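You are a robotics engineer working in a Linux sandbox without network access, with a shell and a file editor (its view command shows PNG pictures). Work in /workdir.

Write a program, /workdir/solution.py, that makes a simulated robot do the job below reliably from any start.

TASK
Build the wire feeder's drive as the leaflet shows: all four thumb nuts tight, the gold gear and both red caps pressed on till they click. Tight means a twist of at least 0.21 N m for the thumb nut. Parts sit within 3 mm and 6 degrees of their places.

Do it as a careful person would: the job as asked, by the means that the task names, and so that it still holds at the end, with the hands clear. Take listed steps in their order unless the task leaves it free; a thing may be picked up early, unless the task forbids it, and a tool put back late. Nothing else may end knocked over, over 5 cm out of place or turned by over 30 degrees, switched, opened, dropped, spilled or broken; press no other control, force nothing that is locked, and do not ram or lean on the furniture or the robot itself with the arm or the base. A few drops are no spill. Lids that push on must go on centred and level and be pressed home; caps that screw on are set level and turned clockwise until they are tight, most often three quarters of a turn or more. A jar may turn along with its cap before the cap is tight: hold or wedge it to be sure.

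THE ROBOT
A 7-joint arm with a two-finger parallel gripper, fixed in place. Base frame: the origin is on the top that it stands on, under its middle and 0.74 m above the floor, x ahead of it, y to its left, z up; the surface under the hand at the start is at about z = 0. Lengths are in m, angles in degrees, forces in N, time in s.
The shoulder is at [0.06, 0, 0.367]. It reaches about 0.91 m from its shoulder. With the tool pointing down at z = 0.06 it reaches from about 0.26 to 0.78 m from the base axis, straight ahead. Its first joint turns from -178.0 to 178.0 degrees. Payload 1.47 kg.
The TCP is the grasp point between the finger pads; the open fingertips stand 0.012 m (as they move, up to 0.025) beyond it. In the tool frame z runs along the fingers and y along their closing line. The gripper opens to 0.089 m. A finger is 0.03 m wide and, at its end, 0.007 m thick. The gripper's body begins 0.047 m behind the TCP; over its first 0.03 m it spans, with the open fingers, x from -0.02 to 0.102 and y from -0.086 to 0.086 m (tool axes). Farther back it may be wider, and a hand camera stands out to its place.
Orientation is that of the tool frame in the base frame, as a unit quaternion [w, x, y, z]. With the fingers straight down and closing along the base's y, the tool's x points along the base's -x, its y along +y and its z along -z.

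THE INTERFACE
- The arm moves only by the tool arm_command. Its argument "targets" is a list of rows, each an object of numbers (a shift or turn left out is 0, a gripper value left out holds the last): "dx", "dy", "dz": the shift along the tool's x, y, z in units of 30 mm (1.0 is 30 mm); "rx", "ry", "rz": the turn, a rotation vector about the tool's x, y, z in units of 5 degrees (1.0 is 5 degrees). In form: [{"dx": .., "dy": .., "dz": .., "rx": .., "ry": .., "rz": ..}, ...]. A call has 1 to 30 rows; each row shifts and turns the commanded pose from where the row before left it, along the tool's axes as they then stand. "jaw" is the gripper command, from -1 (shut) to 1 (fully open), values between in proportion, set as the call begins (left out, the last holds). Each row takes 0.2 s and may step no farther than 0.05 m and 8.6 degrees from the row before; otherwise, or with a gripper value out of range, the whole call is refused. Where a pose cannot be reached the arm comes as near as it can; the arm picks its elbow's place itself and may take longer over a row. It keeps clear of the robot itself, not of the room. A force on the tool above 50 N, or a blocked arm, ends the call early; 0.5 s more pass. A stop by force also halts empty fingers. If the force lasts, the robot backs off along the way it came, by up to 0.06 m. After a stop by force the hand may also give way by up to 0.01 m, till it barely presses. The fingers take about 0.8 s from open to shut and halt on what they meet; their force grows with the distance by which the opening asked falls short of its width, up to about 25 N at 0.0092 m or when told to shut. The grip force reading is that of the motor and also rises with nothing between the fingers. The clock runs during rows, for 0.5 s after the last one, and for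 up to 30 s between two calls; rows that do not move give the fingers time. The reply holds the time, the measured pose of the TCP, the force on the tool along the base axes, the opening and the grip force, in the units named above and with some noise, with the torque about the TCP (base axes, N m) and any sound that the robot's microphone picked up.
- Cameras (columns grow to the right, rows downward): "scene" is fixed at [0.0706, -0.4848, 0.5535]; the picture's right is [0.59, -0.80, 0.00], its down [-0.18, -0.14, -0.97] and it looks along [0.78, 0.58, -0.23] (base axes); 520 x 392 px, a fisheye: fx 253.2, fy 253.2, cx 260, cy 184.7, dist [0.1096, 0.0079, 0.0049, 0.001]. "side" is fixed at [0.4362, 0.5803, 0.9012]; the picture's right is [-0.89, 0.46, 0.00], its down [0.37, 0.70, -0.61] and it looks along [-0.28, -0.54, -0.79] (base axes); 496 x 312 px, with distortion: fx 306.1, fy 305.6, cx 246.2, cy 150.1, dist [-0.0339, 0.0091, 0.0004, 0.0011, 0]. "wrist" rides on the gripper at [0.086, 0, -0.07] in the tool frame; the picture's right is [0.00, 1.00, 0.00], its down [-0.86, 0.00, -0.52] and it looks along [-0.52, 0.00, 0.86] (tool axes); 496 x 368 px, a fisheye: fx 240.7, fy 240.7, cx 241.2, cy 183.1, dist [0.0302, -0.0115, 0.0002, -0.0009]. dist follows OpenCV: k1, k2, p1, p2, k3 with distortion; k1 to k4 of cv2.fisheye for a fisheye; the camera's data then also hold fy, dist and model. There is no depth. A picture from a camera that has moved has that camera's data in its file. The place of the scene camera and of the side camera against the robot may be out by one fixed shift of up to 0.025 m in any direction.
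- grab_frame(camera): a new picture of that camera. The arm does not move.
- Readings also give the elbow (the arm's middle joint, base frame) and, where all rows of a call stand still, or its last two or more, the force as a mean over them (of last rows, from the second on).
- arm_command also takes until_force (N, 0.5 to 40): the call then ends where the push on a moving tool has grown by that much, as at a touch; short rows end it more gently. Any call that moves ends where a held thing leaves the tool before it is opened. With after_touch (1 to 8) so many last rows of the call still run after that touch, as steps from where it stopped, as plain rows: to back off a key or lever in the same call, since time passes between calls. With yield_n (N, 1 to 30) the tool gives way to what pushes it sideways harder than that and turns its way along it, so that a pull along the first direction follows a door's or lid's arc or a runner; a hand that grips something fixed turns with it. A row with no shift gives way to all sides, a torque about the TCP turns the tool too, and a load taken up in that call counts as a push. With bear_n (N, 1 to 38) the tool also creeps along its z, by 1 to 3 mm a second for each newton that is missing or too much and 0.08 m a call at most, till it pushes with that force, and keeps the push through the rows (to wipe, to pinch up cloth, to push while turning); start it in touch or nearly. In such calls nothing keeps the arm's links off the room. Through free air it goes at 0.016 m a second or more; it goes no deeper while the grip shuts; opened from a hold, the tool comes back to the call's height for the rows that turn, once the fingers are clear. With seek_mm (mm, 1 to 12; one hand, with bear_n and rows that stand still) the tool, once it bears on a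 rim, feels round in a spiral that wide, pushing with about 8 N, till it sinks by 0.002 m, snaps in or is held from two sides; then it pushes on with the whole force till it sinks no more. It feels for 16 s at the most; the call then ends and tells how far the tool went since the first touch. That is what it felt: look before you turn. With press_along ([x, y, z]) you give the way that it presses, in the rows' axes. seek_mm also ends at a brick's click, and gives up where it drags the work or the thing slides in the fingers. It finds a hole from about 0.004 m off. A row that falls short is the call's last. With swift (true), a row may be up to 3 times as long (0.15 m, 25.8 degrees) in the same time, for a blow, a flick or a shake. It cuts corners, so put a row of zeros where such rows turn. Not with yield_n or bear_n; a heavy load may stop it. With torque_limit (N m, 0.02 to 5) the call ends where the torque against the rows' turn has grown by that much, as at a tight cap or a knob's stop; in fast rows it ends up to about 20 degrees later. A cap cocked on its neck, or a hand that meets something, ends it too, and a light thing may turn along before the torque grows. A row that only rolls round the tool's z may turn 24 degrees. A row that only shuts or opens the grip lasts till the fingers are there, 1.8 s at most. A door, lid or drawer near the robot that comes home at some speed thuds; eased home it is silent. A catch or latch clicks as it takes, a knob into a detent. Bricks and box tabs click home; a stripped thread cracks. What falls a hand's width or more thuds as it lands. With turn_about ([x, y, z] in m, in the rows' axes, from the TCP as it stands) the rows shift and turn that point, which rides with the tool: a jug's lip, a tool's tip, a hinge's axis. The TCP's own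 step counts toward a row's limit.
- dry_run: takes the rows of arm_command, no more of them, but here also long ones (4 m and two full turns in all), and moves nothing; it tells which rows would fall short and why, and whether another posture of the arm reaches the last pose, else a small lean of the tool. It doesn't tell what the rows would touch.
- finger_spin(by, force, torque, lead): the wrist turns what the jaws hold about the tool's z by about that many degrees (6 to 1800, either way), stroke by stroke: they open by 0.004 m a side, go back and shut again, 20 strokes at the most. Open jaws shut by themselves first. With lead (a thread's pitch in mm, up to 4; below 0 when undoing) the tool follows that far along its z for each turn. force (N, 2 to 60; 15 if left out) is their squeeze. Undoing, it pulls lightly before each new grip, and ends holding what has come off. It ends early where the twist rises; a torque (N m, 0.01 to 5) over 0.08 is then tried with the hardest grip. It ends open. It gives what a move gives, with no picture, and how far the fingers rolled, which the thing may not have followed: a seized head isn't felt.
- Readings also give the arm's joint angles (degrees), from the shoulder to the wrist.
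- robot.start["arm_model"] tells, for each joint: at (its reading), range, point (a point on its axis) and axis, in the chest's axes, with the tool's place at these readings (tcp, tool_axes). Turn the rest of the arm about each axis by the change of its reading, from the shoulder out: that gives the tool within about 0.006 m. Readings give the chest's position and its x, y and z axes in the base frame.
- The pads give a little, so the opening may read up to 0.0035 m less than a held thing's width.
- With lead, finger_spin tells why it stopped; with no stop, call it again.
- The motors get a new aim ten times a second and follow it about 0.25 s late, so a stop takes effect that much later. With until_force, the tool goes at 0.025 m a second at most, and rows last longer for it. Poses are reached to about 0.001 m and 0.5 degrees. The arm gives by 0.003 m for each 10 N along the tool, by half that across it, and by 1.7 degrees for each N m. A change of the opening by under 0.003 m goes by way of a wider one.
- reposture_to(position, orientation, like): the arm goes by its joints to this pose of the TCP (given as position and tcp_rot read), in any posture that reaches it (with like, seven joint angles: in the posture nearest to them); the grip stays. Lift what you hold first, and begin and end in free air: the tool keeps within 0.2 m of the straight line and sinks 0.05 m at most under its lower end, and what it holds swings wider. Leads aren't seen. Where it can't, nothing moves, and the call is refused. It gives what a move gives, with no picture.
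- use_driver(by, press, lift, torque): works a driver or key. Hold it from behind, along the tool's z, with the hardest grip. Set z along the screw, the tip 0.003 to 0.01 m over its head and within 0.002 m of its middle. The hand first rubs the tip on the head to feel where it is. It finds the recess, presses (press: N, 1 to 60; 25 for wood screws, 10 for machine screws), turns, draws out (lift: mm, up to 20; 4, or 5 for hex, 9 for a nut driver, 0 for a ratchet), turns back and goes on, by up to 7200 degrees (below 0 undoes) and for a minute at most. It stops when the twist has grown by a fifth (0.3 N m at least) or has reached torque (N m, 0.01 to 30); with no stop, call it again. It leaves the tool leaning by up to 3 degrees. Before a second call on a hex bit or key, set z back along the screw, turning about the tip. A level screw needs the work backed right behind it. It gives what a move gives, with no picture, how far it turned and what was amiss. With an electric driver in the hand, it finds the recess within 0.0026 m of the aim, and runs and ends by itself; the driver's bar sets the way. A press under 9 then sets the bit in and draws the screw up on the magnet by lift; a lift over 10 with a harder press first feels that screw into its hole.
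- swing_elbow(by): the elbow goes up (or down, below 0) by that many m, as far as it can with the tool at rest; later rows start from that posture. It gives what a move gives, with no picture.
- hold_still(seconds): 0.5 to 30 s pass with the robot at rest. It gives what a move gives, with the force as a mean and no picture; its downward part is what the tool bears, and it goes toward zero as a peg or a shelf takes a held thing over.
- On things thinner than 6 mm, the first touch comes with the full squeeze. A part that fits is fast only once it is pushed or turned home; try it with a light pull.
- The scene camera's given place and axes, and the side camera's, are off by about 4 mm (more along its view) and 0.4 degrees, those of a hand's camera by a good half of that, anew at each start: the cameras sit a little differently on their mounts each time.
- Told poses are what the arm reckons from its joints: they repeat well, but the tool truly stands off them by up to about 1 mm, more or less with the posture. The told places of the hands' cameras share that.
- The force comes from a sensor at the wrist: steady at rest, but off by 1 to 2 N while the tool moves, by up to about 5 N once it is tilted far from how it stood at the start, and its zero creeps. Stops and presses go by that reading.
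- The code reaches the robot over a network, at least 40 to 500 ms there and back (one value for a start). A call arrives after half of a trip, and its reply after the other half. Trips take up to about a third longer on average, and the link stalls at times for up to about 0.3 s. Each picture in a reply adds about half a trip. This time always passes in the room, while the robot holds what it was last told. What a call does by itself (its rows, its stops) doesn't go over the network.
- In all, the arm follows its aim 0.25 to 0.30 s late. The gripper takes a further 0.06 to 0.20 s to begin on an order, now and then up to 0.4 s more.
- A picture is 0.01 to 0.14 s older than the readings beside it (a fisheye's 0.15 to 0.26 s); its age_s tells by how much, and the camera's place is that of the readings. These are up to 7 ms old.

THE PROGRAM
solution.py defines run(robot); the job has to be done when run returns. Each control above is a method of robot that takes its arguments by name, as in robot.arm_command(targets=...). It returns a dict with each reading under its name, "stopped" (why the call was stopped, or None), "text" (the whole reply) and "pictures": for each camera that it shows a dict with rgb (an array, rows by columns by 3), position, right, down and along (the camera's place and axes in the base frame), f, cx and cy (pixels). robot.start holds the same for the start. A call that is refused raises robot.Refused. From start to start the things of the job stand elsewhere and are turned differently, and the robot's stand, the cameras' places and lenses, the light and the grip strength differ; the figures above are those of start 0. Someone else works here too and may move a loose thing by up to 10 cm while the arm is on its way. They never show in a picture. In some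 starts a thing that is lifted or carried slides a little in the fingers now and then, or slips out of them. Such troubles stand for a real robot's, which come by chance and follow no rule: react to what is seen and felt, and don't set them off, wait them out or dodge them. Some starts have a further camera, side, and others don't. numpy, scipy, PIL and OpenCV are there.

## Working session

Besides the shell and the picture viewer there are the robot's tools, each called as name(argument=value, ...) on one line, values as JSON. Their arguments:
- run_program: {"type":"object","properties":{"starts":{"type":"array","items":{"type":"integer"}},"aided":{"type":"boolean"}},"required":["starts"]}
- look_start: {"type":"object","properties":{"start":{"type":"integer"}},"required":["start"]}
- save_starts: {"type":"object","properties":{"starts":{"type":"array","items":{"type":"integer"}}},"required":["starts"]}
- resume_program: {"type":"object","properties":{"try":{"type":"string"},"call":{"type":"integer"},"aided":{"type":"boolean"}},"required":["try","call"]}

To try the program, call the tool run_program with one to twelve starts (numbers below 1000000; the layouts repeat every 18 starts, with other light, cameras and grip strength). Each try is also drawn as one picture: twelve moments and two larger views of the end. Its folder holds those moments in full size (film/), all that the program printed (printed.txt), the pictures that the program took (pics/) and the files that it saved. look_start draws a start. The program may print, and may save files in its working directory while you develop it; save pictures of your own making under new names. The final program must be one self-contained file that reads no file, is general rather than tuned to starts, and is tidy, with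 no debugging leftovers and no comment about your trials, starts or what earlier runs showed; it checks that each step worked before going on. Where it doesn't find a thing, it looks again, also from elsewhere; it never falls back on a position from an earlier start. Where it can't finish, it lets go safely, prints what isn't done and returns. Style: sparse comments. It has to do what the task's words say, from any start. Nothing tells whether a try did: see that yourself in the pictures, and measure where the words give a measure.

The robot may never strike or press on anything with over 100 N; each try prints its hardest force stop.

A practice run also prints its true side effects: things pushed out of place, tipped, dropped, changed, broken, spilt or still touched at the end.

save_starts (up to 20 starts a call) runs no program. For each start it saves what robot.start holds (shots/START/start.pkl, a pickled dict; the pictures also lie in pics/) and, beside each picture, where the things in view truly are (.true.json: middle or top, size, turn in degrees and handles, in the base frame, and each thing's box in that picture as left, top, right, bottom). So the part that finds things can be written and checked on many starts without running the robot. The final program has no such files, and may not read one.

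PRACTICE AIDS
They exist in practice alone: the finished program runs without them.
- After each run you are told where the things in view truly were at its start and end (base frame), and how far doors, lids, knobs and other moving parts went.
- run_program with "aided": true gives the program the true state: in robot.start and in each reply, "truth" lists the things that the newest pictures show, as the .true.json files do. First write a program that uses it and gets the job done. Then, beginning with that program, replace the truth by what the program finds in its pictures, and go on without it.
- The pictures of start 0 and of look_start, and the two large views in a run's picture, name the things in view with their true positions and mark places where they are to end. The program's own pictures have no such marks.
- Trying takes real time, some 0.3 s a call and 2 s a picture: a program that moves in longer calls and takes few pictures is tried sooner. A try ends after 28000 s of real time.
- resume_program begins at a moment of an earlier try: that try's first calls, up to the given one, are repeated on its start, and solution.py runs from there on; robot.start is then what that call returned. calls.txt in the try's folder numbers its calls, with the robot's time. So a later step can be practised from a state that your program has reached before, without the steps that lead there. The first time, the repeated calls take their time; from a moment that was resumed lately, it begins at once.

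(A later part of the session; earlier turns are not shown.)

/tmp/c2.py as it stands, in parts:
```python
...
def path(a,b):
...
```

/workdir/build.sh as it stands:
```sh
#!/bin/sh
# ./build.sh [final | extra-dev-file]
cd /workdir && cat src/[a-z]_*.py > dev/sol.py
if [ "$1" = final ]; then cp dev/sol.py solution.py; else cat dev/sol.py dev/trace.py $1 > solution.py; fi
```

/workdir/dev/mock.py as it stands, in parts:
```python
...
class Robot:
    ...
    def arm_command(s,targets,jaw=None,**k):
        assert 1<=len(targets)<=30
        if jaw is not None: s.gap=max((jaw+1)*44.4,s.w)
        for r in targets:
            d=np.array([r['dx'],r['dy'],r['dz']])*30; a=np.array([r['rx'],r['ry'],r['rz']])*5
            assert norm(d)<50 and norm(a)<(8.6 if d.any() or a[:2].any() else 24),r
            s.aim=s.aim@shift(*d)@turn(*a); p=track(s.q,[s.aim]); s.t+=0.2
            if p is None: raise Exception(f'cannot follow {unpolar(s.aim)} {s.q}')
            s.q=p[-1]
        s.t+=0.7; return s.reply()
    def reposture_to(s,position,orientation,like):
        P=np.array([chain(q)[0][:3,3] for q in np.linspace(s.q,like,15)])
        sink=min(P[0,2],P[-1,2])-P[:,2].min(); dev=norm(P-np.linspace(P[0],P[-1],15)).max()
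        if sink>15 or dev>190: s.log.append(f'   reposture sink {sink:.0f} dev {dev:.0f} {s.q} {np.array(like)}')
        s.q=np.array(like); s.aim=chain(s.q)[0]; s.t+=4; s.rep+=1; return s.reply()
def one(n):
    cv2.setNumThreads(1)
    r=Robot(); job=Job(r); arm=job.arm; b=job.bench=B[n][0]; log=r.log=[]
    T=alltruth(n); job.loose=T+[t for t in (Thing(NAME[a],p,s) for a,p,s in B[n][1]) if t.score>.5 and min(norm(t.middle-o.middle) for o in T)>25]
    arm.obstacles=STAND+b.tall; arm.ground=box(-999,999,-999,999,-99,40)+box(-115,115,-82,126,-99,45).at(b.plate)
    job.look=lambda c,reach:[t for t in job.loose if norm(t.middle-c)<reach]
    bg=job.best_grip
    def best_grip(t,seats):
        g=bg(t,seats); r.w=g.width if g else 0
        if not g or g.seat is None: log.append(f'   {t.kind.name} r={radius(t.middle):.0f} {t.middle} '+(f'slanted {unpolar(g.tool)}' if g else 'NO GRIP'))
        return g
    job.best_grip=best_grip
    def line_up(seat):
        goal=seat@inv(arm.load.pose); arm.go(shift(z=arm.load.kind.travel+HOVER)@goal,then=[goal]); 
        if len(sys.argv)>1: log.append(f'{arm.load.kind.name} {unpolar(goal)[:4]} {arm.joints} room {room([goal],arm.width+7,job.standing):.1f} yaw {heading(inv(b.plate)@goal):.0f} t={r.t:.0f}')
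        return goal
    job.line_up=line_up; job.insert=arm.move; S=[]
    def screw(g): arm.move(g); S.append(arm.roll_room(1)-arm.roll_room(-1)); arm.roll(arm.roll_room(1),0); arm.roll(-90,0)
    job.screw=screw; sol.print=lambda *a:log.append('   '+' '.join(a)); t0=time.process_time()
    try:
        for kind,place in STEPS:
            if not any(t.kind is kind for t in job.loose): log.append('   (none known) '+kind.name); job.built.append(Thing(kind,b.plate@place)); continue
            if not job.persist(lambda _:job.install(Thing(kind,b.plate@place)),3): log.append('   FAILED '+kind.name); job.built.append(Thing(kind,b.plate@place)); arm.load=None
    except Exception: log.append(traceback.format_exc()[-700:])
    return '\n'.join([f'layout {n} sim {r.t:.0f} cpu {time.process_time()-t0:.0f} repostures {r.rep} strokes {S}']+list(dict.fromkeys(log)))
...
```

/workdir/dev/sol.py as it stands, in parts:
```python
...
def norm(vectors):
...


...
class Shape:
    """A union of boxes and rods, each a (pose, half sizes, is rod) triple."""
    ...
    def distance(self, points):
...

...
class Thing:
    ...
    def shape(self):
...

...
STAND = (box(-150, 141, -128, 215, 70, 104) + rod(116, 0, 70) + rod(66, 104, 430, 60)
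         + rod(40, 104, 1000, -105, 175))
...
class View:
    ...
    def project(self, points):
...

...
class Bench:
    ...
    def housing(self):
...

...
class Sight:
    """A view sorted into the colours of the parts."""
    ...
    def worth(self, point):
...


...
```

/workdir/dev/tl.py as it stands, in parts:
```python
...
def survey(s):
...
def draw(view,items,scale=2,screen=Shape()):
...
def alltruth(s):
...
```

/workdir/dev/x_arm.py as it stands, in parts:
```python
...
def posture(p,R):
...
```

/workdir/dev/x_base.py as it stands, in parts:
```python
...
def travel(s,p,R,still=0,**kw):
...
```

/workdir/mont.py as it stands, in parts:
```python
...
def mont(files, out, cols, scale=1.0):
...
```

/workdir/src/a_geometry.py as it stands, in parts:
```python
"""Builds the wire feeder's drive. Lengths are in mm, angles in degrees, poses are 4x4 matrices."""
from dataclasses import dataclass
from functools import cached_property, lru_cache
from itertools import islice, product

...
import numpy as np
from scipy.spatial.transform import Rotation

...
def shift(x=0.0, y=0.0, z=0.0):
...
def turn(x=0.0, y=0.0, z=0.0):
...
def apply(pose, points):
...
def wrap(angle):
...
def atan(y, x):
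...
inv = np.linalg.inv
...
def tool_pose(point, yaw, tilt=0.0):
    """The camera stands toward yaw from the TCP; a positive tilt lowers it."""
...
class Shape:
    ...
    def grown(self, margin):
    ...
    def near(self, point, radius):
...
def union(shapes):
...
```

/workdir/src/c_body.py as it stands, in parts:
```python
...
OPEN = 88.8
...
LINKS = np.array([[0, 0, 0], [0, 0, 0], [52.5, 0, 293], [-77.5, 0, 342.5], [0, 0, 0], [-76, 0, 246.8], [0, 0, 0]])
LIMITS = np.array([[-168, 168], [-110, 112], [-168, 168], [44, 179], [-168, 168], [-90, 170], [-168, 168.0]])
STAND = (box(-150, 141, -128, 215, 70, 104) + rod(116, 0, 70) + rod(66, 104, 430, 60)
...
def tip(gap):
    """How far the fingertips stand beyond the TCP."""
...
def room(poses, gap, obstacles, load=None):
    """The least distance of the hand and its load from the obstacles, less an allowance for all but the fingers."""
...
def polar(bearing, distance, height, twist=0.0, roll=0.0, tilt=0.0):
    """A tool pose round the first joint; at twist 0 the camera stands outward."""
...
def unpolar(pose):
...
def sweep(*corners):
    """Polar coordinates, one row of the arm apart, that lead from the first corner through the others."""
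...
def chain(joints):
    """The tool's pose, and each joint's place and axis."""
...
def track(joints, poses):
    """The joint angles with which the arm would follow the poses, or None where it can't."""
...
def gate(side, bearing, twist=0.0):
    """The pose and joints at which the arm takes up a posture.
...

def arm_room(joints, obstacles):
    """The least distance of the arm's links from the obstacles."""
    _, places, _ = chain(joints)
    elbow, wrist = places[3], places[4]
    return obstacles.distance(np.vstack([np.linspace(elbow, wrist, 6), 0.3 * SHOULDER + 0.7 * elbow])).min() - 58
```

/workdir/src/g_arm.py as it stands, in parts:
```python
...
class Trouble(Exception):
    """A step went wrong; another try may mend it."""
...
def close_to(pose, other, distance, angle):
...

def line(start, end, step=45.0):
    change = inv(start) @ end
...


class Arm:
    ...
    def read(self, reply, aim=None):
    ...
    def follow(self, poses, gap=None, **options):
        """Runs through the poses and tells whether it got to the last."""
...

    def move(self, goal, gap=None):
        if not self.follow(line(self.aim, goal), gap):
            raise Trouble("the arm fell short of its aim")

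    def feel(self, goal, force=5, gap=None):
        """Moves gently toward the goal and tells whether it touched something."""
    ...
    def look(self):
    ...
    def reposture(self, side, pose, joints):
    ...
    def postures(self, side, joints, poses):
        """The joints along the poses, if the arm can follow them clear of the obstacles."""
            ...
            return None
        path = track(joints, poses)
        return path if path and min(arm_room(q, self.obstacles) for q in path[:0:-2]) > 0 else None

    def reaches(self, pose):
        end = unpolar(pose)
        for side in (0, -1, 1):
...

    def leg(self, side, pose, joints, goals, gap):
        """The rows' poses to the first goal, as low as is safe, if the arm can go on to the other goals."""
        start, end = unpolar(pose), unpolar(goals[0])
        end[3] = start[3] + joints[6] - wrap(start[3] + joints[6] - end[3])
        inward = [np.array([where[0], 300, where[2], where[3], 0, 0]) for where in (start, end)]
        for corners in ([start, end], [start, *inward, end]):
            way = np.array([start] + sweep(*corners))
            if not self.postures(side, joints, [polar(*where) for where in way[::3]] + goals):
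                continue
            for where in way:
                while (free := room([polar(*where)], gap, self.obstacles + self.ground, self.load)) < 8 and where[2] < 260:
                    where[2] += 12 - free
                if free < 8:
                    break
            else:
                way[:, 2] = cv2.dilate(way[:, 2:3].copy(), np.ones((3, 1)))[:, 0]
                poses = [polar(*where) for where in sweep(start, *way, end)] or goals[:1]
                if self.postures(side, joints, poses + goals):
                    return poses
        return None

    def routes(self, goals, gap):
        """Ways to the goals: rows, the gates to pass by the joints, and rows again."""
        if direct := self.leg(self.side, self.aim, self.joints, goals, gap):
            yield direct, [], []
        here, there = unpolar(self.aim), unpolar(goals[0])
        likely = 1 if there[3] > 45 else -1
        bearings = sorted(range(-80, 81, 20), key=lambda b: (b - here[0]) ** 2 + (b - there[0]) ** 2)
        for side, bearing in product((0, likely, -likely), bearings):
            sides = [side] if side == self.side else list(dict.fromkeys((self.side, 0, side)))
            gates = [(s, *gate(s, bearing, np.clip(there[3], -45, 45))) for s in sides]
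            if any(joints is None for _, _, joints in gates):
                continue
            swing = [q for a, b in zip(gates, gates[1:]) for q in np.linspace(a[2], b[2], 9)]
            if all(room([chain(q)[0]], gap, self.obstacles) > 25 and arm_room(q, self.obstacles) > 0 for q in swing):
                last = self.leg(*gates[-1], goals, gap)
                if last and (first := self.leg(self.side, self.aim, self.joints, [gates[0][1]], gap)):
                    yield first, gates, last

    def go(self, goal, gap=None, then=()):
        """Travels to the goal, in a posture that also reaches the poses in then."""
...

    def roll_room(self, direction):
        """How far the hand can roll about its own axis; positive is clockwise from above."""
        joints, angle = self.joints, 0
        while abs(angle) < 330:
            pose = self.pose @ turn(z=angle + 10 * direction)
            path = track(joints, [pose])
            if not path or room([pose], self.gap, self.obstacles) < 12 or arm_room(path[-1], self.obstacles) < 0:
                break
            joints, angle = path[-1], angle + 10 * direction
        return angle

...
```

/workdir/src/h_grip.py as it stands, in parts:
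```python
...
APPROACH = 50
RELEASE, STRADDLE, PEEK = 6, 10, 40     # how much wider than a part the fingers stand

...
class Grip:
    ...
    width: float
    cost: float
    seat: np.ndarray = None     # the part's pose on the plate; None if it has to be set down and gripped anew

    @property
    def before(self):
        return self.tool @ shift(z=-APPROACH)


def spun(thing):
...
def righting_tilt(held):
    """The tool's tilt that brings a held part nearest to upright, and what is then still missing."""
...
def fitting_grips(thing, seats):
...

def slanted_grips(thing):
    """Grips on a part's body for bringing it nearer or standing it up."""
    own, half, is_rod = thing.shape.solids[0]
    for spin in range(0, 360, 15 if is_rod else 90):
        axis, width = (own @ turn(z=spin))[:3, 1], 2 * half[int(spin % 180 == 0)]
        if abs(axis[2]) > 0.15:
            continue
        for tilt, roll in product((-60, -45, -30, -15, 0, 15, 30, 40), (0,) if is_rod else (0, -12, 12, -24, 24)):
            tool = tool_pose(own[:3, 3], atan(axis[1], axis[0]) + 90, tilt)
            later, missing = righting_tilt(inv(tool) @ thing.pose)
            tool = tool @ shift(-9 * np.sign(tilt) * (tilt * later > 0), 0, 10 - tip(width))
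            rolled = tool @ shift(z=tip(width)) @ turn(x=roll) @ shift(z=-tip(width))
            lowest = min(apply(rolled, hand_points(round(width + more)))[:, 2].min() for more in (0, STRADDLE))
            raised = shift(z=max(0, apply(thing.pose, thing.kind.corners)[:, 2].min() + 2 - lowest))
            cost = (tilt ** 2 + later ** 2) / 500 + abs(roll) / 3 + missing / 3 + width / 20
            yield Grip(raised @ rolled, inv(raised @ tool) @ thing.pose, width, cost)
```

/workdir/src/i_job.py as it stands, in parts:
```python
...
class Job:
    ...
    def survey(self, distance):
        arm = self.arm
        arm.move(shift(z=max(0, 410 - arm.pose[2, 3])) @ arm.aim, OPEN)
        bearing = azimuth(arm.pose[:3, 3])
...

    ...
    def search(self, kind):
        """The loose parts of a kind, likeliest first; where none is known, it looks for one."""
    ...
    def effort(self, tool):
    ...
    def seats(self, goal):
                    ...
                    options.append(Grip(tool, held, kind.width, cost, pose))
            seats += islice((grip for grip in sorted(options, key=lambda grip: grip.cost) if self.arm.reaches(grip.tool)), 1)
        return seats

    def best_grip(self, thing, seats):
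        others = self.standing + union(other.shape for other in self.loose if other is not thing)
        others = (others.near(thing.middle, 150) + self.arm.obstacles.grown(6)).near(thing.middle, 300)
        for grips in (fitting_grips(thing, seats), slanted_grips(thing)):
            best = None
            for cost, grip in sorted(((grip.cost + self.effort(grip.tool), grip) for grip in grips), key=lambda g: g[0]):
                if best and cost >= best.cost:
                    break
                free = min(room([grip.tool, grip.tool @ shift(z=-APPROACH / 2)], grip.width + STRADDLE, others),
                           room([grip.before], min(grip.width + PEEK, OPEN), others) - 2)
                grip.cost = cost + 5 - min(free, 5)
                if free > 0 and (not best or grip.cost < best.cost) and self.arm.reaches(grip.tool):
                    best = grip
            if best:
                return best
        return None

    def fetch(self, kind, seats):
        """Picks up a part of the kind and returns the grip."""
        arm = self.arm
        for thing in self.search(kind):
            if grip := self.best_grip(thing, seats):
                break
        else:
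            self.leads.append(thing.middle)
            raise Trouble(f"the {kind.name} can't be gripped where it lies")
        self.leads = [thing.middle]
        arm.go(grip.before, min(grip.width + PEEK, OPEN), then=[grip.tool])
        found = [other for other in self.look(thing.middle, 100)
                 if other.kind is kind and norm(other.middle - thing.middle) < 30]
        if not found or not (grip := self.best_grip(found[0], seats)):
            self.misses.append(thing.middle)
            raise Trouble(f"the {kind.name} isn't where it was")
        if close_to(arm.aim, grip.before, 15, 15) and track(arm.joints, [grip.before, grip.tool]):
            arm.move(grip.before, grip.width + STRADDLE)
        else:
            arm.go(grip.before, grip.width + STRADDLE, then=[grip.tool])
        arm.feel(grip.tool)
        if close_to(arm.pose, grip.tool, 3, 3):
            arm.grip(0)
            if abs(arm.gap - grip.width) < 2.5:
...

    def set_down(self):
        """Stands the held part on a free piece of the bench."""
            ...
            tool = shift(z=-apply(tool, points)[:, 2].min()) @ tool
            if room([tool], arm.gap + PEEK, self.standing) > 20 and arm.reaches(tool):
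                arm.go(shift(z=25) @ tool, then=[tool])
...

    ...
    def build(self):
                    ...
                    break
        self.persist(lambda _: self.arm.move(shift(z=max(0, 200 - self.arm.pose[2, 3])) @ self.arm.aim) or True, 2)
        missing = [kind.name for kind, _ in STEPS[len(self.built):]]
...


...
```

```bash
cd /workdir && python3 - <<'E'
p='src/g_arm.py'; s=open(p).read()
s=s.replace('''        path = track(joints, poses)
        return path if path and min(arm_room(q, self.obstacles) for q in path[:0:-2]) > 0 else None
''','''        path = track(joints, poses)
        if not path or min(arm_room(q, self.obstacles) for q in path[:0:-2]) < 0:
            return None
        return path if max(strain(side, q) for q in path) <= max(0, strain(side, joints) + 3) else None
''')
s=s.replace('''            path = track(joints, [pose])
            if not path or room([pose], self.gap, self.obstacles) < 12 or arm_room(path[-1], self.obstacles) < 0:
                break''','''            path = self.postures(self.side, joints, [pose])
            if not path or strain(self.side, path[-1]) > 0 or room([pose], self.gap, self.obstacles) < 12:
                break''')
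s=s.replace("while abs(angle) < 330:","while abs(angle) < 360:")
open(p,'w').write(s)
p='src/c_body.py'; s=open(p).read()
s=s.replace('''def arm_room(''','''def strain(side, joints):
    """Above zero where the joints have strayed from a side's posture."""
    if side:
        return max(abs(joints[4] + 95 * side) - 47, joints[5] + 20, 15 - joints[1])
    return abs(joints[4]) - 75


def arm_room(''')
open(p,'w').write(s)
p='dev/mock.py'; s=open(p).read()
s=s.replace("p=track(s.q,[s.aim]); s.t+=0.2","L=sol.LIMITS; sol.LIMITS=L+[-7,5]; p=track(s.q,[s.aim]); sol.LIMITS=L; s.t+=0.2").replace("sink>15 or","sink>36 or").replace("[-700:]","[-100:]")
s=s.replace("if len(sys.argv)>1:","if 0:")
s=s.replace("    job.best_grip=best_grip\n","""    job.best_grip=best_grip; go=arm.go
    def go2(goal,gap=None,then=()):
        try: go(goal,gap,then)
        except Trouble: log.append(f'   go {unpolar(arm.aim)} {arm.joints} -> {unpolar(goal)} load {arm.load and arm.load.kind.name} room {room([arm.aim],arm.gap,arm.obstacles,arm.load):.0f} {room([goal],max(gap or 0,arm.gap),arm.obstacles,arm.load):.0f}'); raise
    arm.go=go2
""")
open(p,'w').write(s)
E
./build.sh; OPENBLAS_NUM_THREADS=1 timeout 550 python3 dev/mock.py | grep -v 'r=7.*slanted' | cut -c1-200
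```

```text
layout 0 sim 321 cpu 3 repostures 8 strokes [220, 200, 330, 360]
   pressure arm r=215 [173. 183.  19.] slanted [ 58. 218.  31. -20.  14.  38.]
layout 1 sim 286 cpu 5 repostures 11 strokes [360, 330]
   go [ -20.  217.  152. -165.    0.   -0.] [-97.  61.  99. 160. 109. -66.  66.] -> [ 17. 564.  78. -20.  -0.   0.] load None room 28 18
   Trying again: the arm found no way.
   go [ -20.  217.  152. -165.    0.   -0.] [-97.  61.  99. 160. 109. -66.  66.] -> [ 17. 580. 210.  -0.  -0. -11.] load None room 28 86
   FAILED thumb nut
layout 2 sim 328 cpu 3 repostures 11 strokes [370, 330, 340, 330]
layout 3 sim 347 cpu 4 repostures 15 strokes [200, 110, 360, 220]
   middle guide r=343 [394.  78.  20.] NO GRIP
   go [-111.  231.   29.  -35.    0.   -0.] [-53.  61. -65. 159. -78. -54. 117.] -> [ -13.  183.  119. -101.    0.    0.] load pressure arm room 20 51
   Trying again: the arm found no way.
   reposture sink 93 dev 158 [-112.   38.  122.  167.  -46.   46.   34.] [ 20. -24.   0. 170.   0.  34.   2.]
layout 4 sim 265 cpu 7 repostures 10 strokes [370]
   go [ 40. 236. 152. 150.  -0.  -0.] [-36.  35.  94. 152. 126. -45.  93.] -> [ 45. 486.  78. -38.  -0.   0.] load None room 58 44
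   Trying again: the arm found no way.
   go [ 40. 236. 152. 150.  -0.  -0.] [-36.  35.  94. 152. 126. -45.  93.] -> [ 45. 516. 210.  -0.  -0.  -1.] load None room 58 109
   FAILED thumb nut
layout 5 sim 344 cpu 7 repostures 8 strokes [370, 360, 370, 350]
layout 6 sim 323 cpu 4 repostures 5 strokes [360, 340, 360, 350]
   pressure arm r=165 [208. -74.  19.] slanted [-28. 162.  30.  44. -10.  11.]
layout 7 sim 345 cpu 3 repostures 14 strokes [350, 220, 340]
   pressure arm r=361 [397. 130.  19.] slanted [ 21. 361.  19.   5.  -0.  -0.]
   (none known) thumb nut
layout 8 sim 275 cpu 9 repostures 7 strokes [240, 200, 280, 300]
   pressure arm r=200 [ 160. -173.   19.] slanted [-60. 204.  28. 106.  56.  24.]
   go [-34. 198. 139. -41.   0.  -0.] [-111.   62.   98.  165.  105.  -65.  -53.] -> [-71. 224.  52. 116.  51.  33.] load None room 60 37
   Trying again: the arm found no way.
   go [-60. 270. 210.  -0.   0.  -0.] [-130.   75.  105.  147.  111.  -86. -102.] -> [-71. 224.  52. 116.  51.  33.] load None room 136 37
   go [-60. 270. 210.   0.   0.  -0.] [-130.   75.  105.  147.  111.  -86. -102.] -> [-71. 224.  52. 116.  51.  33.] load None room 136 37
   FAILED pressure arm
layout 9 sim 348 cpu 4 repostures 16 strokes [260, 220, 330, 330]
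   go [-23. 273. 125.  46.  -0.  -0.] [  30.   25.  -66.  143. -137.  -34.   86.] -> [ 40. 235.  79. -56.  -0.   0.] load None room 135 57
   Trying again: the arm found no way.
layout 10 sim 360 cpu 5 repostures 12 strokes [290, 290, 330, 360]
   pressure arm r=167 [ 128. -152.   19.] slanted [-66. 177.  35. 121.  30.  40.]
   pressure roll r=146 [173.  93.   6.] slanted [ 40. 146.  30. -35.  17.  25.]
layout 11 sim 332 cpu 3 repostures 11 strokes [330, 350, 340, 320]
layout 12 sim 290 cpu 3 repostures 5 strokes [350, 330, 380, 360]
layout 13 sim 353 cpu 5 repostures 11 strokes [280, 300, 360, 340]
   reposture sink 91 dev 146 [-143.   31.  135.  168.  -35.   40.   69.] [  0. -24.   0. 170.   0.  34.  45.]
   red cap r=387 [441. -69.   8.] slanted [-10. 390.  30.  59.  13.  -8.]
layout 14 sim 325 cpu 3 repostures 13 strokes [220, 180, 210, 330]
layout 15 sim 273 cpu 15 repostures 6 strokes [350, 300, 370, 370]
   middle guide r=164 [184. 107.  20.] slanted [ 37. 158.  35.  -1.  24.  15.]
   middle guide r=164 [184. 107.  20.] slanted [ 39. 163.  37. 177.  13.  30.]
   go [ 36. 188.  89. 180.  11.  30.] [-24.  63.  64. 134. 131. -62.  46.] -> [  0. 320.  62.  -0.  -0. -30.] load middle guide room 41 992
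   Trying again: the arm found no way.
   Setting it down failed: the arm found no way.
   FAILED middle guide
   go [ 34. 392. 135. -44.   0.   0.] [-21.  80.  88. 121.  97. -83. -71.] -> [ 51. 554.  93. -36.  -0.   0.] load None room 994 40
   go [ 34. 392. 135. -44.   0.   0.] [-21.  80.  88. 121.  97. -83. -71.] -> [ 51. 580. 210.  -0.  -0. -10.] load None room 994 87
   FAILED roll gear
   pressure arm r=238 [161. 215.  19.] slanted [ 66. 236.  32. 146.   8.  31.]
   go [ 65. 262.  84. 147.   7.  31.] [ 15.  70.  63. 116. 130. -72.  77.] -> [ 78. 392.  57.  -0.  -0. -30.] load pressure arm room 24 53
   FAILED pressure arm
   go [ 65. 262.  84. 147.   7.  31.] [ 15.  70.  63. 116. 130. -72.  77.] -> [ 32. 754.  68.  14.   7. -29.] load None room 35 85
   go [ 65. 262.  84. 147.   7.  31.] [ 15.  70.  63. 116. 130. -72.  77.] -> [ 32. 580. 210.  -0.  -0. -30.] load None room 35 994
layout 16 sim 340 cpu 6 repostures 15 strokes [290, 320, 350]
   go [  -7.  329.  125. -150.    0.   -0.] [  38.   33.  -58.  131. -135.  -40.  -76.] -> [-53. 249.  79. -72.  -0.   0.] load None room 994 22
   Trying again: the arm found no way.
   go [ -6. 332. 140. 161.  -0.  -0.] [-66.  54.  80. 134. 113. -60.  83.] -> [-83. 562.  78. -37.  -0.   0.] load None room 994 994
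   go [ -6. 332. 140. 161.  -0.  -0.] [-66.  54.  80. 134. 113. -60.  83.] -> [-83. 580. 210.  -0.  -0. -11.] load None room 994 994
   FAILED thumb nut
layout 17 sim 299 cpu 11 repostures 12 strokes [290, 230, 340]
   go [-37. 215.  43.  44.   0.  -0.] [  6.  33. -57. 164. -83. -27.  28.] -> [ 41. 237. 145.  40.  -0.  -0.] load roll gear room 33 71
   Trying again: the arm found no way.
   go [ 41. 315. 140. 170.   0.  -0.] [-21.  52.  82. 138. 113. -58.  77.] -> [ 85. 532.  78. -37.  -0.   0.] load None room 104 994
   go [ 41. 315. 140. 170.   0.  -0.] [-21.  52.  82. 138. 113. -58.  77.] -> [ 85. 562. 210.  -0.  -0.  -7.] load None room 104 994
   FAILED thumb nut
   pressure roll r=346 [362. 168.   6.] NO GRIP
   Trying again: the pressure roll can't be gripped where it lies.
   FAILED pressure roll
```

```bash
cd /workdir && cat > dev/c11.py <<'E'
from tl import *
B=pickle.load(open('dev/bench.pkl','rb')); ims=[]
for n,p in ((3,(394,78,20)),(17,(362,168,6)),(7,(397,130,19)),(8,(160,-173,19)),(15,(184,107,20)),(10,(128,-152,19))):
    b=B[n][0]; p=np.array(p,float); V=survey(n); S=[Sight(v,b.tint,Shape()) for v in V]
    v=max(S,key=lambda s:s.worth(p)).view; T=alltruth(n); t=min(T,key=lambda t:norm(t.middle-p))
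    print(n,t.kind.name,t.middle,'tall dist',b.tall.distance([p]),'housing',b.housing.distance([p]),'stand',STAND.distance([p+[0,0,70]]),len(b.tall.solids))
    im=draw(v,[(b.tall,None,(0,0,255)),(STAND,None,(0,255,0)),(t.kind.shape,t.pose,(255,255,0))],2)
    u,w=(2*v.project(p)).astype(int); u=np.clip(u,240,992-240); w=np.clip(w,180,736-180); ims.append(im[w-180:w+180,u-240:u+240])
mont(ims,'/tmp/a.png',3)
E
OPENBLAS_NUM_THREADS=1 python3 dev/c11.py
```

```text
3 middle guide [394.    78.    19.75] tall dist [186.13] housing [16.48] stand [253.] 8
17 pressure roll [362. 168.   6.] tall dist [130.65] housing [28.5] stand [221.] 6
7 pressure arm [397. 130.  19.] tall dist [105.34] housing [17.14] stand [256.] 6
8 pressure arm [ 160. -173.   19.] tall dist [248.43] housing [17.35] stand [48.85] 8
15 middle guide [184.   107.    19.75] tall dist [378.12] housing [126.52] stand [43.] 6
10 pressure arm [ 128. -152.   19.] tall dist [317.84] housing [77.22] stand [24.] 6
```

View /tmp/a.png

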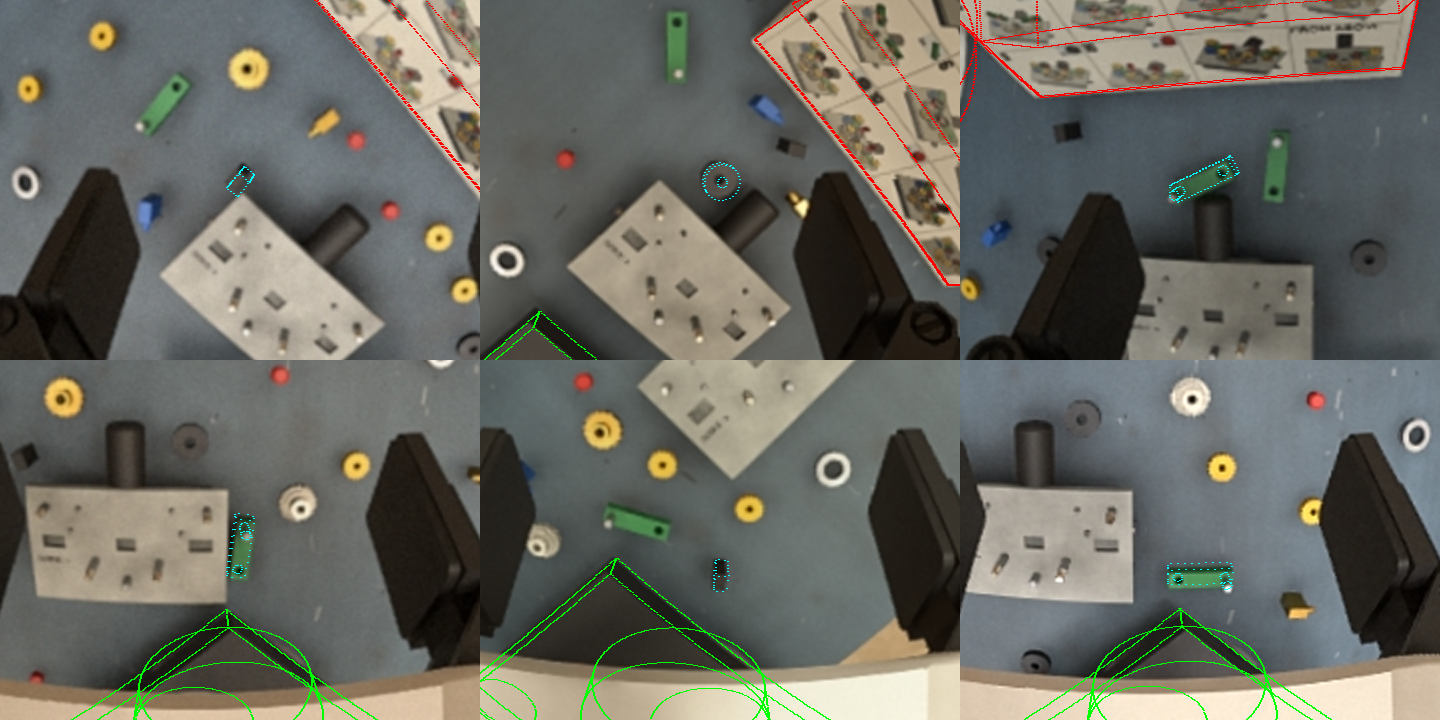

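```bash
cd /workdir && python3 - <<'E'
p='src/c_body.py'; s=open(p).read()
s=s.replace("[-90, 170]","[-92, 170]")
open(p,'w').write(s)
p='src/g_arm.py'; s=open(p).read()
a=s.index('    def leg('); b=s.index('    def roll_room(')
s=s[:a]+'''    def leg(self, side, pose, joints, goals, gap):
        """Poses that lead to the first goal, as low as is safe, if the arm can go on to the other goals."""
        start, end = unpolar(pose), unpolar(goals[0])
        end[3] = start[3] + joints[6] - wrap(start[3] + joints[6] - end[3])
        inward = [np.array([where[0], 300, where[2], where[3], 0, 0]) for where in (start, end)]
        everything = self.obstacles + self.ground
        for corners in ([start, end], [start, *inward, end]):
            way = np.array([start] + sweep(*corners))
            if not self.postures(side, joints, [polar(*where) for where in way[::3]] + goals):
                continue
            for where in way:
                while (free := room([polar(*where)], gap, everything, self.load)) < 8 and where[2] < 260:
                    where[2] += 12 - free
            way[:, 2] = maximum_filter1d(way[:, 2], 3)
            poses = [polar(*where) for where in sweep(start, *way, end)] or goals[:1]
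            if room(poses, gap, self.obstacles, self.load) > 0 and self.postures(side, joints, poses + goals):
                return poses
        return None

    def can_swing(self, start, end, gap):
        """Whether the arm may go straight from one set of joint angles to another."""
        path = np.linspace(start, end, 12)
        poses = np.array([chain(joints)[0] for joints in path])
        points = poses[:, :3, 3]
        return (points[:, 2].min() > points[[0, -1], 2].min() - 38
                and norm(points - np.linspace(points[0], points[-1], 12)).max() < 185
                and room(poses, gap, self.obstacles.grown(15) + self.ground, self.load) > 0
                and min(arm_room(joints, self.obstacles) for joints in path) > 0)

    def route(self, goals, gap):
        """A way to the goals: rows, the gates to pass by the joints, and rows again."""
        if direct := self.leg(self.side, self.aim, self.joints, goals, gap):
            return direct, [], []
        here, there = unpolar(self.aim), unpolar(goals[0])
        likely = 1 if there[3] > 45 else -1
        bearings = sorted(range(-80, 81, 20), key=lambda b: (b - here[0]) ** 2 + (b - there[0]) ** 2)
        for side, bearing in product((0, likely, -likely), bearings):
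            sides = [side] if side == self.side else list(dict.fromkeys((self.side, 0, side)))
            gates = [(s, *gate(s, bearing, np.clip(there[3], -45, 45))) for s in sides]
            stops = [joints for _, _, joints in gates]
            if any(joints is None for joints in stops) or not (last := self.leg(*gates[-1], goals, gap)):
                continue
            if all(self.can_swing(a, b, gap) for a, b in zip(stops, stops[1:])):
                for entry in (gates[0][1], raised(self.aim, 190), polar(here[0], 320, 190, here[3])):
                    first = self.leg(self.side, self.aim, self.joints, [entry], gap)
                    if first and self.can_swing(track(self.joints, first)[-1], stops[0], gap):
                        return first, gates, last
        return None

    def go(self, goal, gap=None, then=()):
        """Travels to the goal, in a posture that also reaches the poses in then."""
        route = self.route([goal, *then], gap or self.gap)
        if not route:
            raise Trouble("the arm found no way")
        first, gates, last = route
        self.travel(first, gap)
        for side, pose, joints in gates:
            if np.abs(self.joints - joints).max() > 15 or not close_to(self.aim, pose, 3, 1):
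                self.reposture(side, pose, joints)
        self.travel(last)

'''+s[b:]
s=s.replace('''    def move(self, goal, gap=None):
        if not self.follow(line(self.aim, goal), gap):
            raise Trouble("the arm fell short of its aim")
''','''    def travel(self, poses, gap=None):
        if not self.follow(poses, gap):
            raise Trouble("the arm fell short of its aim")

    def move(self, goal, gap=None):
        self.travel(line(self.aim, goal), gap)
''')
s=s.replace('''def line(start''','''def raised(pose, height):
    return shift(z=max(0, height - pose[2, 3])) @ pose


def line(start''')
open(p,'w').write(s)
p='src/a_geometry.py'; s=open(p).read()
s=s.replace("from scipy.spatial","from scipy.ndimage import maximum_filter1d\nfrom scipy.spatial").replace("from itertools import","from heapq import heappop, heappush\nfrom itertools import")
open(p,'w').write(s)
p='src/h_grip.py'; s=open(p).read()
s=s.replace("RELEASE, STRADDLE, PEEK = 6, 10, 40     #","NARROW, RELEASE, WIDE = 4, 6, 12    #")
s=s.replace("gripped anew\n\n    @property","gripped anew\n    opening: float = 0.0\n\n    def __lt__(self, other):\n        return self.cost < other.cost\n\n    @property")
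a=s.index('def slanted_grips(')
s=s[:a]+'''def slanted_grips(thing):
    """Grips for bringing a part into the open or standing it up."""
    for (own, half, is_rod), corners in zip(thing.shape.solids, thing.shape.corners):
        for spin, tilt in product(range(0, 360, 20 if is_rod else 90), (-60, -45, -30, -15, 0, 15, 30, 40)):
            axis, width = (own @ turn(z=spin))[:3, 1], 2 * half[int(spin % 180 == 0)]
            if half[2] < 5 or abs(axis[2]) > 0.18:
                continue
            centred = tool_pose(own[:3, 3], atan(axis[1], axis[0]) + 90, tilt) @ shift(z=10)
            later, missing = righting_tilt(inv(centred) @ thing.pose)
            low_side = -9 * np.sign(tilt) * (tilt * later > 0)
            for aside, roll in product({low_side} if tilt else (0, -9, 9), (0, -8, 8) + (-16, 16, -24, 24) * (width < 30)):
                tips = centred @ shift(aside) @ turn(x=roll)
                lowest = apply(tips, list(product((-15, 15), (-width / 2 - 13, width / 2 + 13), (0,))))[:, 2].min()
                tips = shift(z=max(0, corners[:, 2].min() + 1.5 - lowest)) @ tips
                cost = (tilt ** 2 + later ** 2) / 500 + abs(roll) / 3 + abs(aside - low_side) / 5 + missing / 3
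                yield Grip(tips @ shift(z=-tip(width)), inv(tips @ turn(x=-roll) @ shift(z=-tip(width))) @ thing.pose,
                           width, cost + abs(width - 25) / 15)
'''
s=s.replace("(width < 30)","int(width < 30)")
open(p,'w').write(s)
p='src/i_job.py'; s=open(p).read()
a=s.index('    def best_grip('); b=s.index('    def set_down(')
s=s[:a]+'''    def best_grip(self, thing, seats):
        arm = self.arm
        others = self.standing + union(other.shape for other in self.loose if other is not thing)
        others = (others.near(thing.middle, 150) + arm.obstacles.grown(6)).near(thing.middle, 300)
        for grips in (fitting_grips(thing, seats), slanted_grips(thing)):
            queue, routes = sorted(replace(grip, cost=grip.cost + self.effort(grip.tool)) for grip in grips), 0
            while queue and routes < 8:
                grip = heappop(queue)
                if grip.opening:
                    routes += 1
                    if arm.route([grip.before, grip.tool], grip.opening):
                        return grip
                elif (free := room([grip.tool], grip.width + NARROW, others)) > 1 and arm.reaches(grip.tool):
                    way = [grip.tool @ shift(z=-APPROACH / 2)] + [shift(z=z) @ grip.before for z in (0, 30, 60)]
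                    if (free := min(free, room(way, grip.width + NARROW, others), WIDE - NARROW)) > 1:
                        heappush(queue, replace(grip, cost=grip.cost + 8 / free - 1, opening=grip.width + NARROW + free))
        return None

    def approach(self, kind, seats):
        """Brings the open hand before a part of the kind; returns the part, as seen from there, and its grip."""
        arm = self.arm
        for thing in self.search(kind):
            self.leads = [thing.middle]
            if grip := self.best_grip(thing, seats):
                break
        for looks in range(3):
            if not grip:
                raise Trouble(f"the {kind.name} can't be gripped where it lies")
            if close_to(arm.aim, grip.before, 15, 15) and track(arm.joints, [grip.before, grip.tool]):
                arm.move(grip.before, grip.opening)
            else:
                arm.go(grip.before, grip.opening, then=[grip.tool])
            if looks and norm(thing.middle - self.leads[0]) < 7:
                return thing, grip
            self.leads = [thing.middle]
            thing = next((other for other in self.look(thing.middle, 100)
                          if other.kind is kind and norm(other.middle - thing.middle) < 30), None)
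            if not thing:
                break
            grip = self.best_grip(thing, seats)
        self.misses += self.leads
        raise Trouble(f"the {kind.name} isn't where it was")

    def fetch(self, kind, seats):
        arm = self.arm
        thing, grip = self.approach(kind, seats)
        arm.feel(grip.tool)
        if close_to(arm.pose, grip.tool, 3, 3):
            arm.grip(0)
            if abs(arm.gap - grip.width) < 2.5:
                across, _, along = (inv(arm.pose) @ grip.tool)[:3, 3]
                arm.load, arm.width = Thing(kind, shift(across, 0, along) @ grip.held), grip.width
                self.loose.remove(thing)
                self.leads = []
                return grip
            arm.grip(max(arm.gap + NARROW, grip.opening))
        self.misses.append(thing.middle)
        arm.move(grip.before)
        raise Trouble(f"the fingers didn't get the {kind.name}")

'''+s[b:]
s=s.replace("arm.gap + PEEK, self.standing) > 20","OPEN, self.standing) > 15")
s=s.replace("arm.move(shift(z=max(0, 410 - arm.pose[2, 3])) @ arm.aim, OPEN)","arm.move(raised(arm.aim, 410), OPEN)").replace("shift(z=max(0, 200 - self.arm.pose[2, 3])) @ self.arm.aim","raised(self.arm.aim, 200)")
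s=s.replace("sorted(options, key=lambda grip: grip.cost)","sorted(options)")
open(p,'w').write(s)
E
sed -i 's/^from dataclasses import dataclass/from dataclasses import dataclass, replace/' src/a_geometry.py
./build.sh; OPENBLAS_NUM_THREADS=1 timeout 550 python3 dev/mock.py | grep -v 'r=7.*slanted' | cut -c1-200
```

```text
layout 0 sim 320 cpu 5 repostures 8 strokes [220, 210, 330, 360]
   pressure arm r=215 [173. 183.  19.] slanted [ 57. 216.  33. -22.  21.  35.]
layout 1 sim 341 cpu 4 repostures 15 strokes [360, 330, 360, 320]
layout 2 sim 330 cpu 4 repostures 11 strokes [360, 360, 360, 330]
layout 3 sim 331 cpu 4 repostures 11 strokes [230, 150, 340, 220]
   middle guide r=343 [394.  78.  20.] slanted [ 13. 356.  34.  37.  19.  15.]
layout 4 sim 151 cpu 534 repostures 6 strokes []
   go [-62. 228.  26. -53.   0.   0.] [-89.  28.  40. 164.  70. -19.  -6.] -> [ 40. 236. 128. -70.  -0.   0.] load grooved roll room 20 72
   Trying again: the arm found no way.
   go [-62. 228.  26. -53.   0.   0.] [-89.  28.  40. 164.  70. -19.  -6.] -> [-63. 313.  51.  -0.  -0.   0.] load grooved roll room 20 101
   Setting it down failed: the arm found no way.
   FAILED grooved roll
   grooved roll r=475 [155. 465.   6.] NO GRIP
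   Trying again: the grooved roll can't be gripped where it lies.
   go [-62. 228.  26. -53.   0.   0.] [-89.  28.  40. 164.  70. -19.  -6.] -> [ 78. 505. 210.   0.  -0.   0.] load None room 20 994
   thumb nut r=277 [337.   2.   8.] NO GRIP
   thumb nut r=486 [403. 345.   8.] NO GRIP
   thumb nut r=438 [ 482. -118.    8.] NO GRIP
   thumb nut r=519 [312. 454.   8.] NO GRIP
   Trying again: the thumb nut can't be gripped where it lies.
   go [-62. 228.  26. -53.   0.   0.] [-89.  28.  40. 164.  70. -19.  -6.] -> [ 61. 549. 210.  -0.  -0.  -5.] load None room 20 93
   FAILED thumb nut
   pressure roll r=419 [394. 253.   6.] NO GRIP
   pressure roll r=473 [ 408. -321.    6.] NO GRIP
   Trying again: the pressure roll can't be gripped where it lies.
   go [-62. 228.  26. -53.   0.   0.] [-89.  28.  40. 164.  70. -19.  -6.] -> [-43. 503. 210.   0.  -0.  -0.] load None room 20 994
   FAILED pressure roll
   red cap r=486 [340. 397.   8.] NO GRIP
   red cap r=277 [  88. -276.    8.] NO GRIP
   Trying again: the red cap can't be gripped where it lies.
   go [-62. 228.  26. -53.   0.   0.] [-89.  28.  40. 164.  70. -19.  -6.] -> [-84. 307. 210.  -0.  -0.   0.] load None room 20 184
   FAILED red cap
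layout 5 sim 346 cpu 9 repostures 8 strokes [370, 360, 380, 350]
layout 6 sim 326 cpu 8 repostures 5 strokes [360, 330, 370, 370]
   pressure arm r=165 [208. -74.  19.] slanted [-21. 187.  42.  -3.  -0.   0.]
   pressure arm r=165 [208. -74.  19.] slanted [-21. 187.  42. -43.  -0.   0.]
layout 7 sim 332 cpu 5 repostures 14 strokes [290, 220, 340]
   pressure arm r=361 [397. 130.  19.] slanted [ 26. 365.  45.  10.   3. -15.]
   (none known) thumb nut
layout 8 sim 316 cpu 4 repostures 7 strokes [240, 200, 280, 300]
   pressure arm r=200 [ 160. -173.   19.] slanted [-61. 233.  42. -50.  -0.   0.]
layout 9 sim 340 cpu 5 repostures 14 strokes [260, 220, 330, 330]
layout 10 sim 333 cpu 19 repostures 12 strokes [300, 300, 350, 370]
   pressure arm r=167 [ 128. -152.   19.] slanted [-74. 174.  45. -21.   5.  14.]
   go [-75. 186. 104. -20.   5.  14.] [-142.   46.   76.  151.  125.  -48. -102.] -> [-108.  328.   70.    3.   -1.   15.] load pressure arm room -2 138
   Trying again: the arm found no way.
   Setting it down failed: the arm found no way.
   FAILED pressure arm
   pressure roll r=146 [173.  93.   6.] slanted [ 40. 146.  30. -35.  17.  25.]
layout 11 sim 351 cpu 19 repostures 13 strokes [290, 330, 350, 350]
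   go [ 78. 288.  29.  26.  -0.  -0.] [  21.   68.   67.  145.   85.  -59. -121.] -> [ 51. 379. 119.  17.  -0.  -0.] load pressure arm room 9 121
   Trying again: the arm found no way.
   go [ 78. 288.  29.  26.  -0.  -0.] [  21.   68.   67.  145.   85.  -59. -121.] -> [108. 338.  54.   0.  -0.   0.] load pressure arm room 9 46
   Setting it down failed: the arm found no way.
   FAILED pressure arm
   grooved roll r=177 [ 195. -115.    6.] slanted [-41. 173.  29.  24.  -6.  14.]
layout 12 sim 292 cpu 3 repostures 5 strokes [350, 340, 380, 360]
layout 13 sim 347 cpu 6 repostures 10 strokes [280, 300, 360, 330]
   red cap r=387 [441. -69.   8.] slanted [-10. 393.  32.  50.  17.  -4.]
layout 14 sim 338 cpu 4 repostures 13 strokes [220, 180, 210, 330]
   pressure roll r=192 [188. 143.   6.] slanted [ 49. 188.  29. -43.  10.  11.]
layout 15 sim 368 cpu 9 repostures 9 strokes [360, 300, 370, 380]
   middle guide r=164 [184. 107.  20.] slanted [ 40. 163.  37. 177.   9.  30.]
   pressure arm r=238 [161. 215.  19.] slanted [ 70. 255.  46.   9.  -5.  30.]
layout 16 sim 356 cpu 4 repostures 17 strokes [290, 320, 350, 320]
   reposture sink 37 dev 175 [ -63.   74.  106.  130.  112.  -92. -155.] [  0. -24.   0. 170.   0.  34. -45.]
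layout 17 sim 388 cpu 6 repostures 19 strokes [320, 230, 330, 330]
   go [-37. 215.  43.  44.   0.  -0.] [  5.  32. -57. 165. -83. -27.  28.] -> [ 41. 237. 145.  40.  -0.  -0.] load roll gear room 33 71
   Trying again: the arm found no way.
   grooved roll r=273 [127. 265.   6.] slanted [ 76. 268.  29.  12.  -3.  15.]
   grooved roll r=273 [127. 265.   6.] slanted [ 76. 268.  29.  -8.   2.  15.]
   pressure roll r=346 [362. 168.   6.] slanted [  30.  350.   33. -110.   17.    2.]
```

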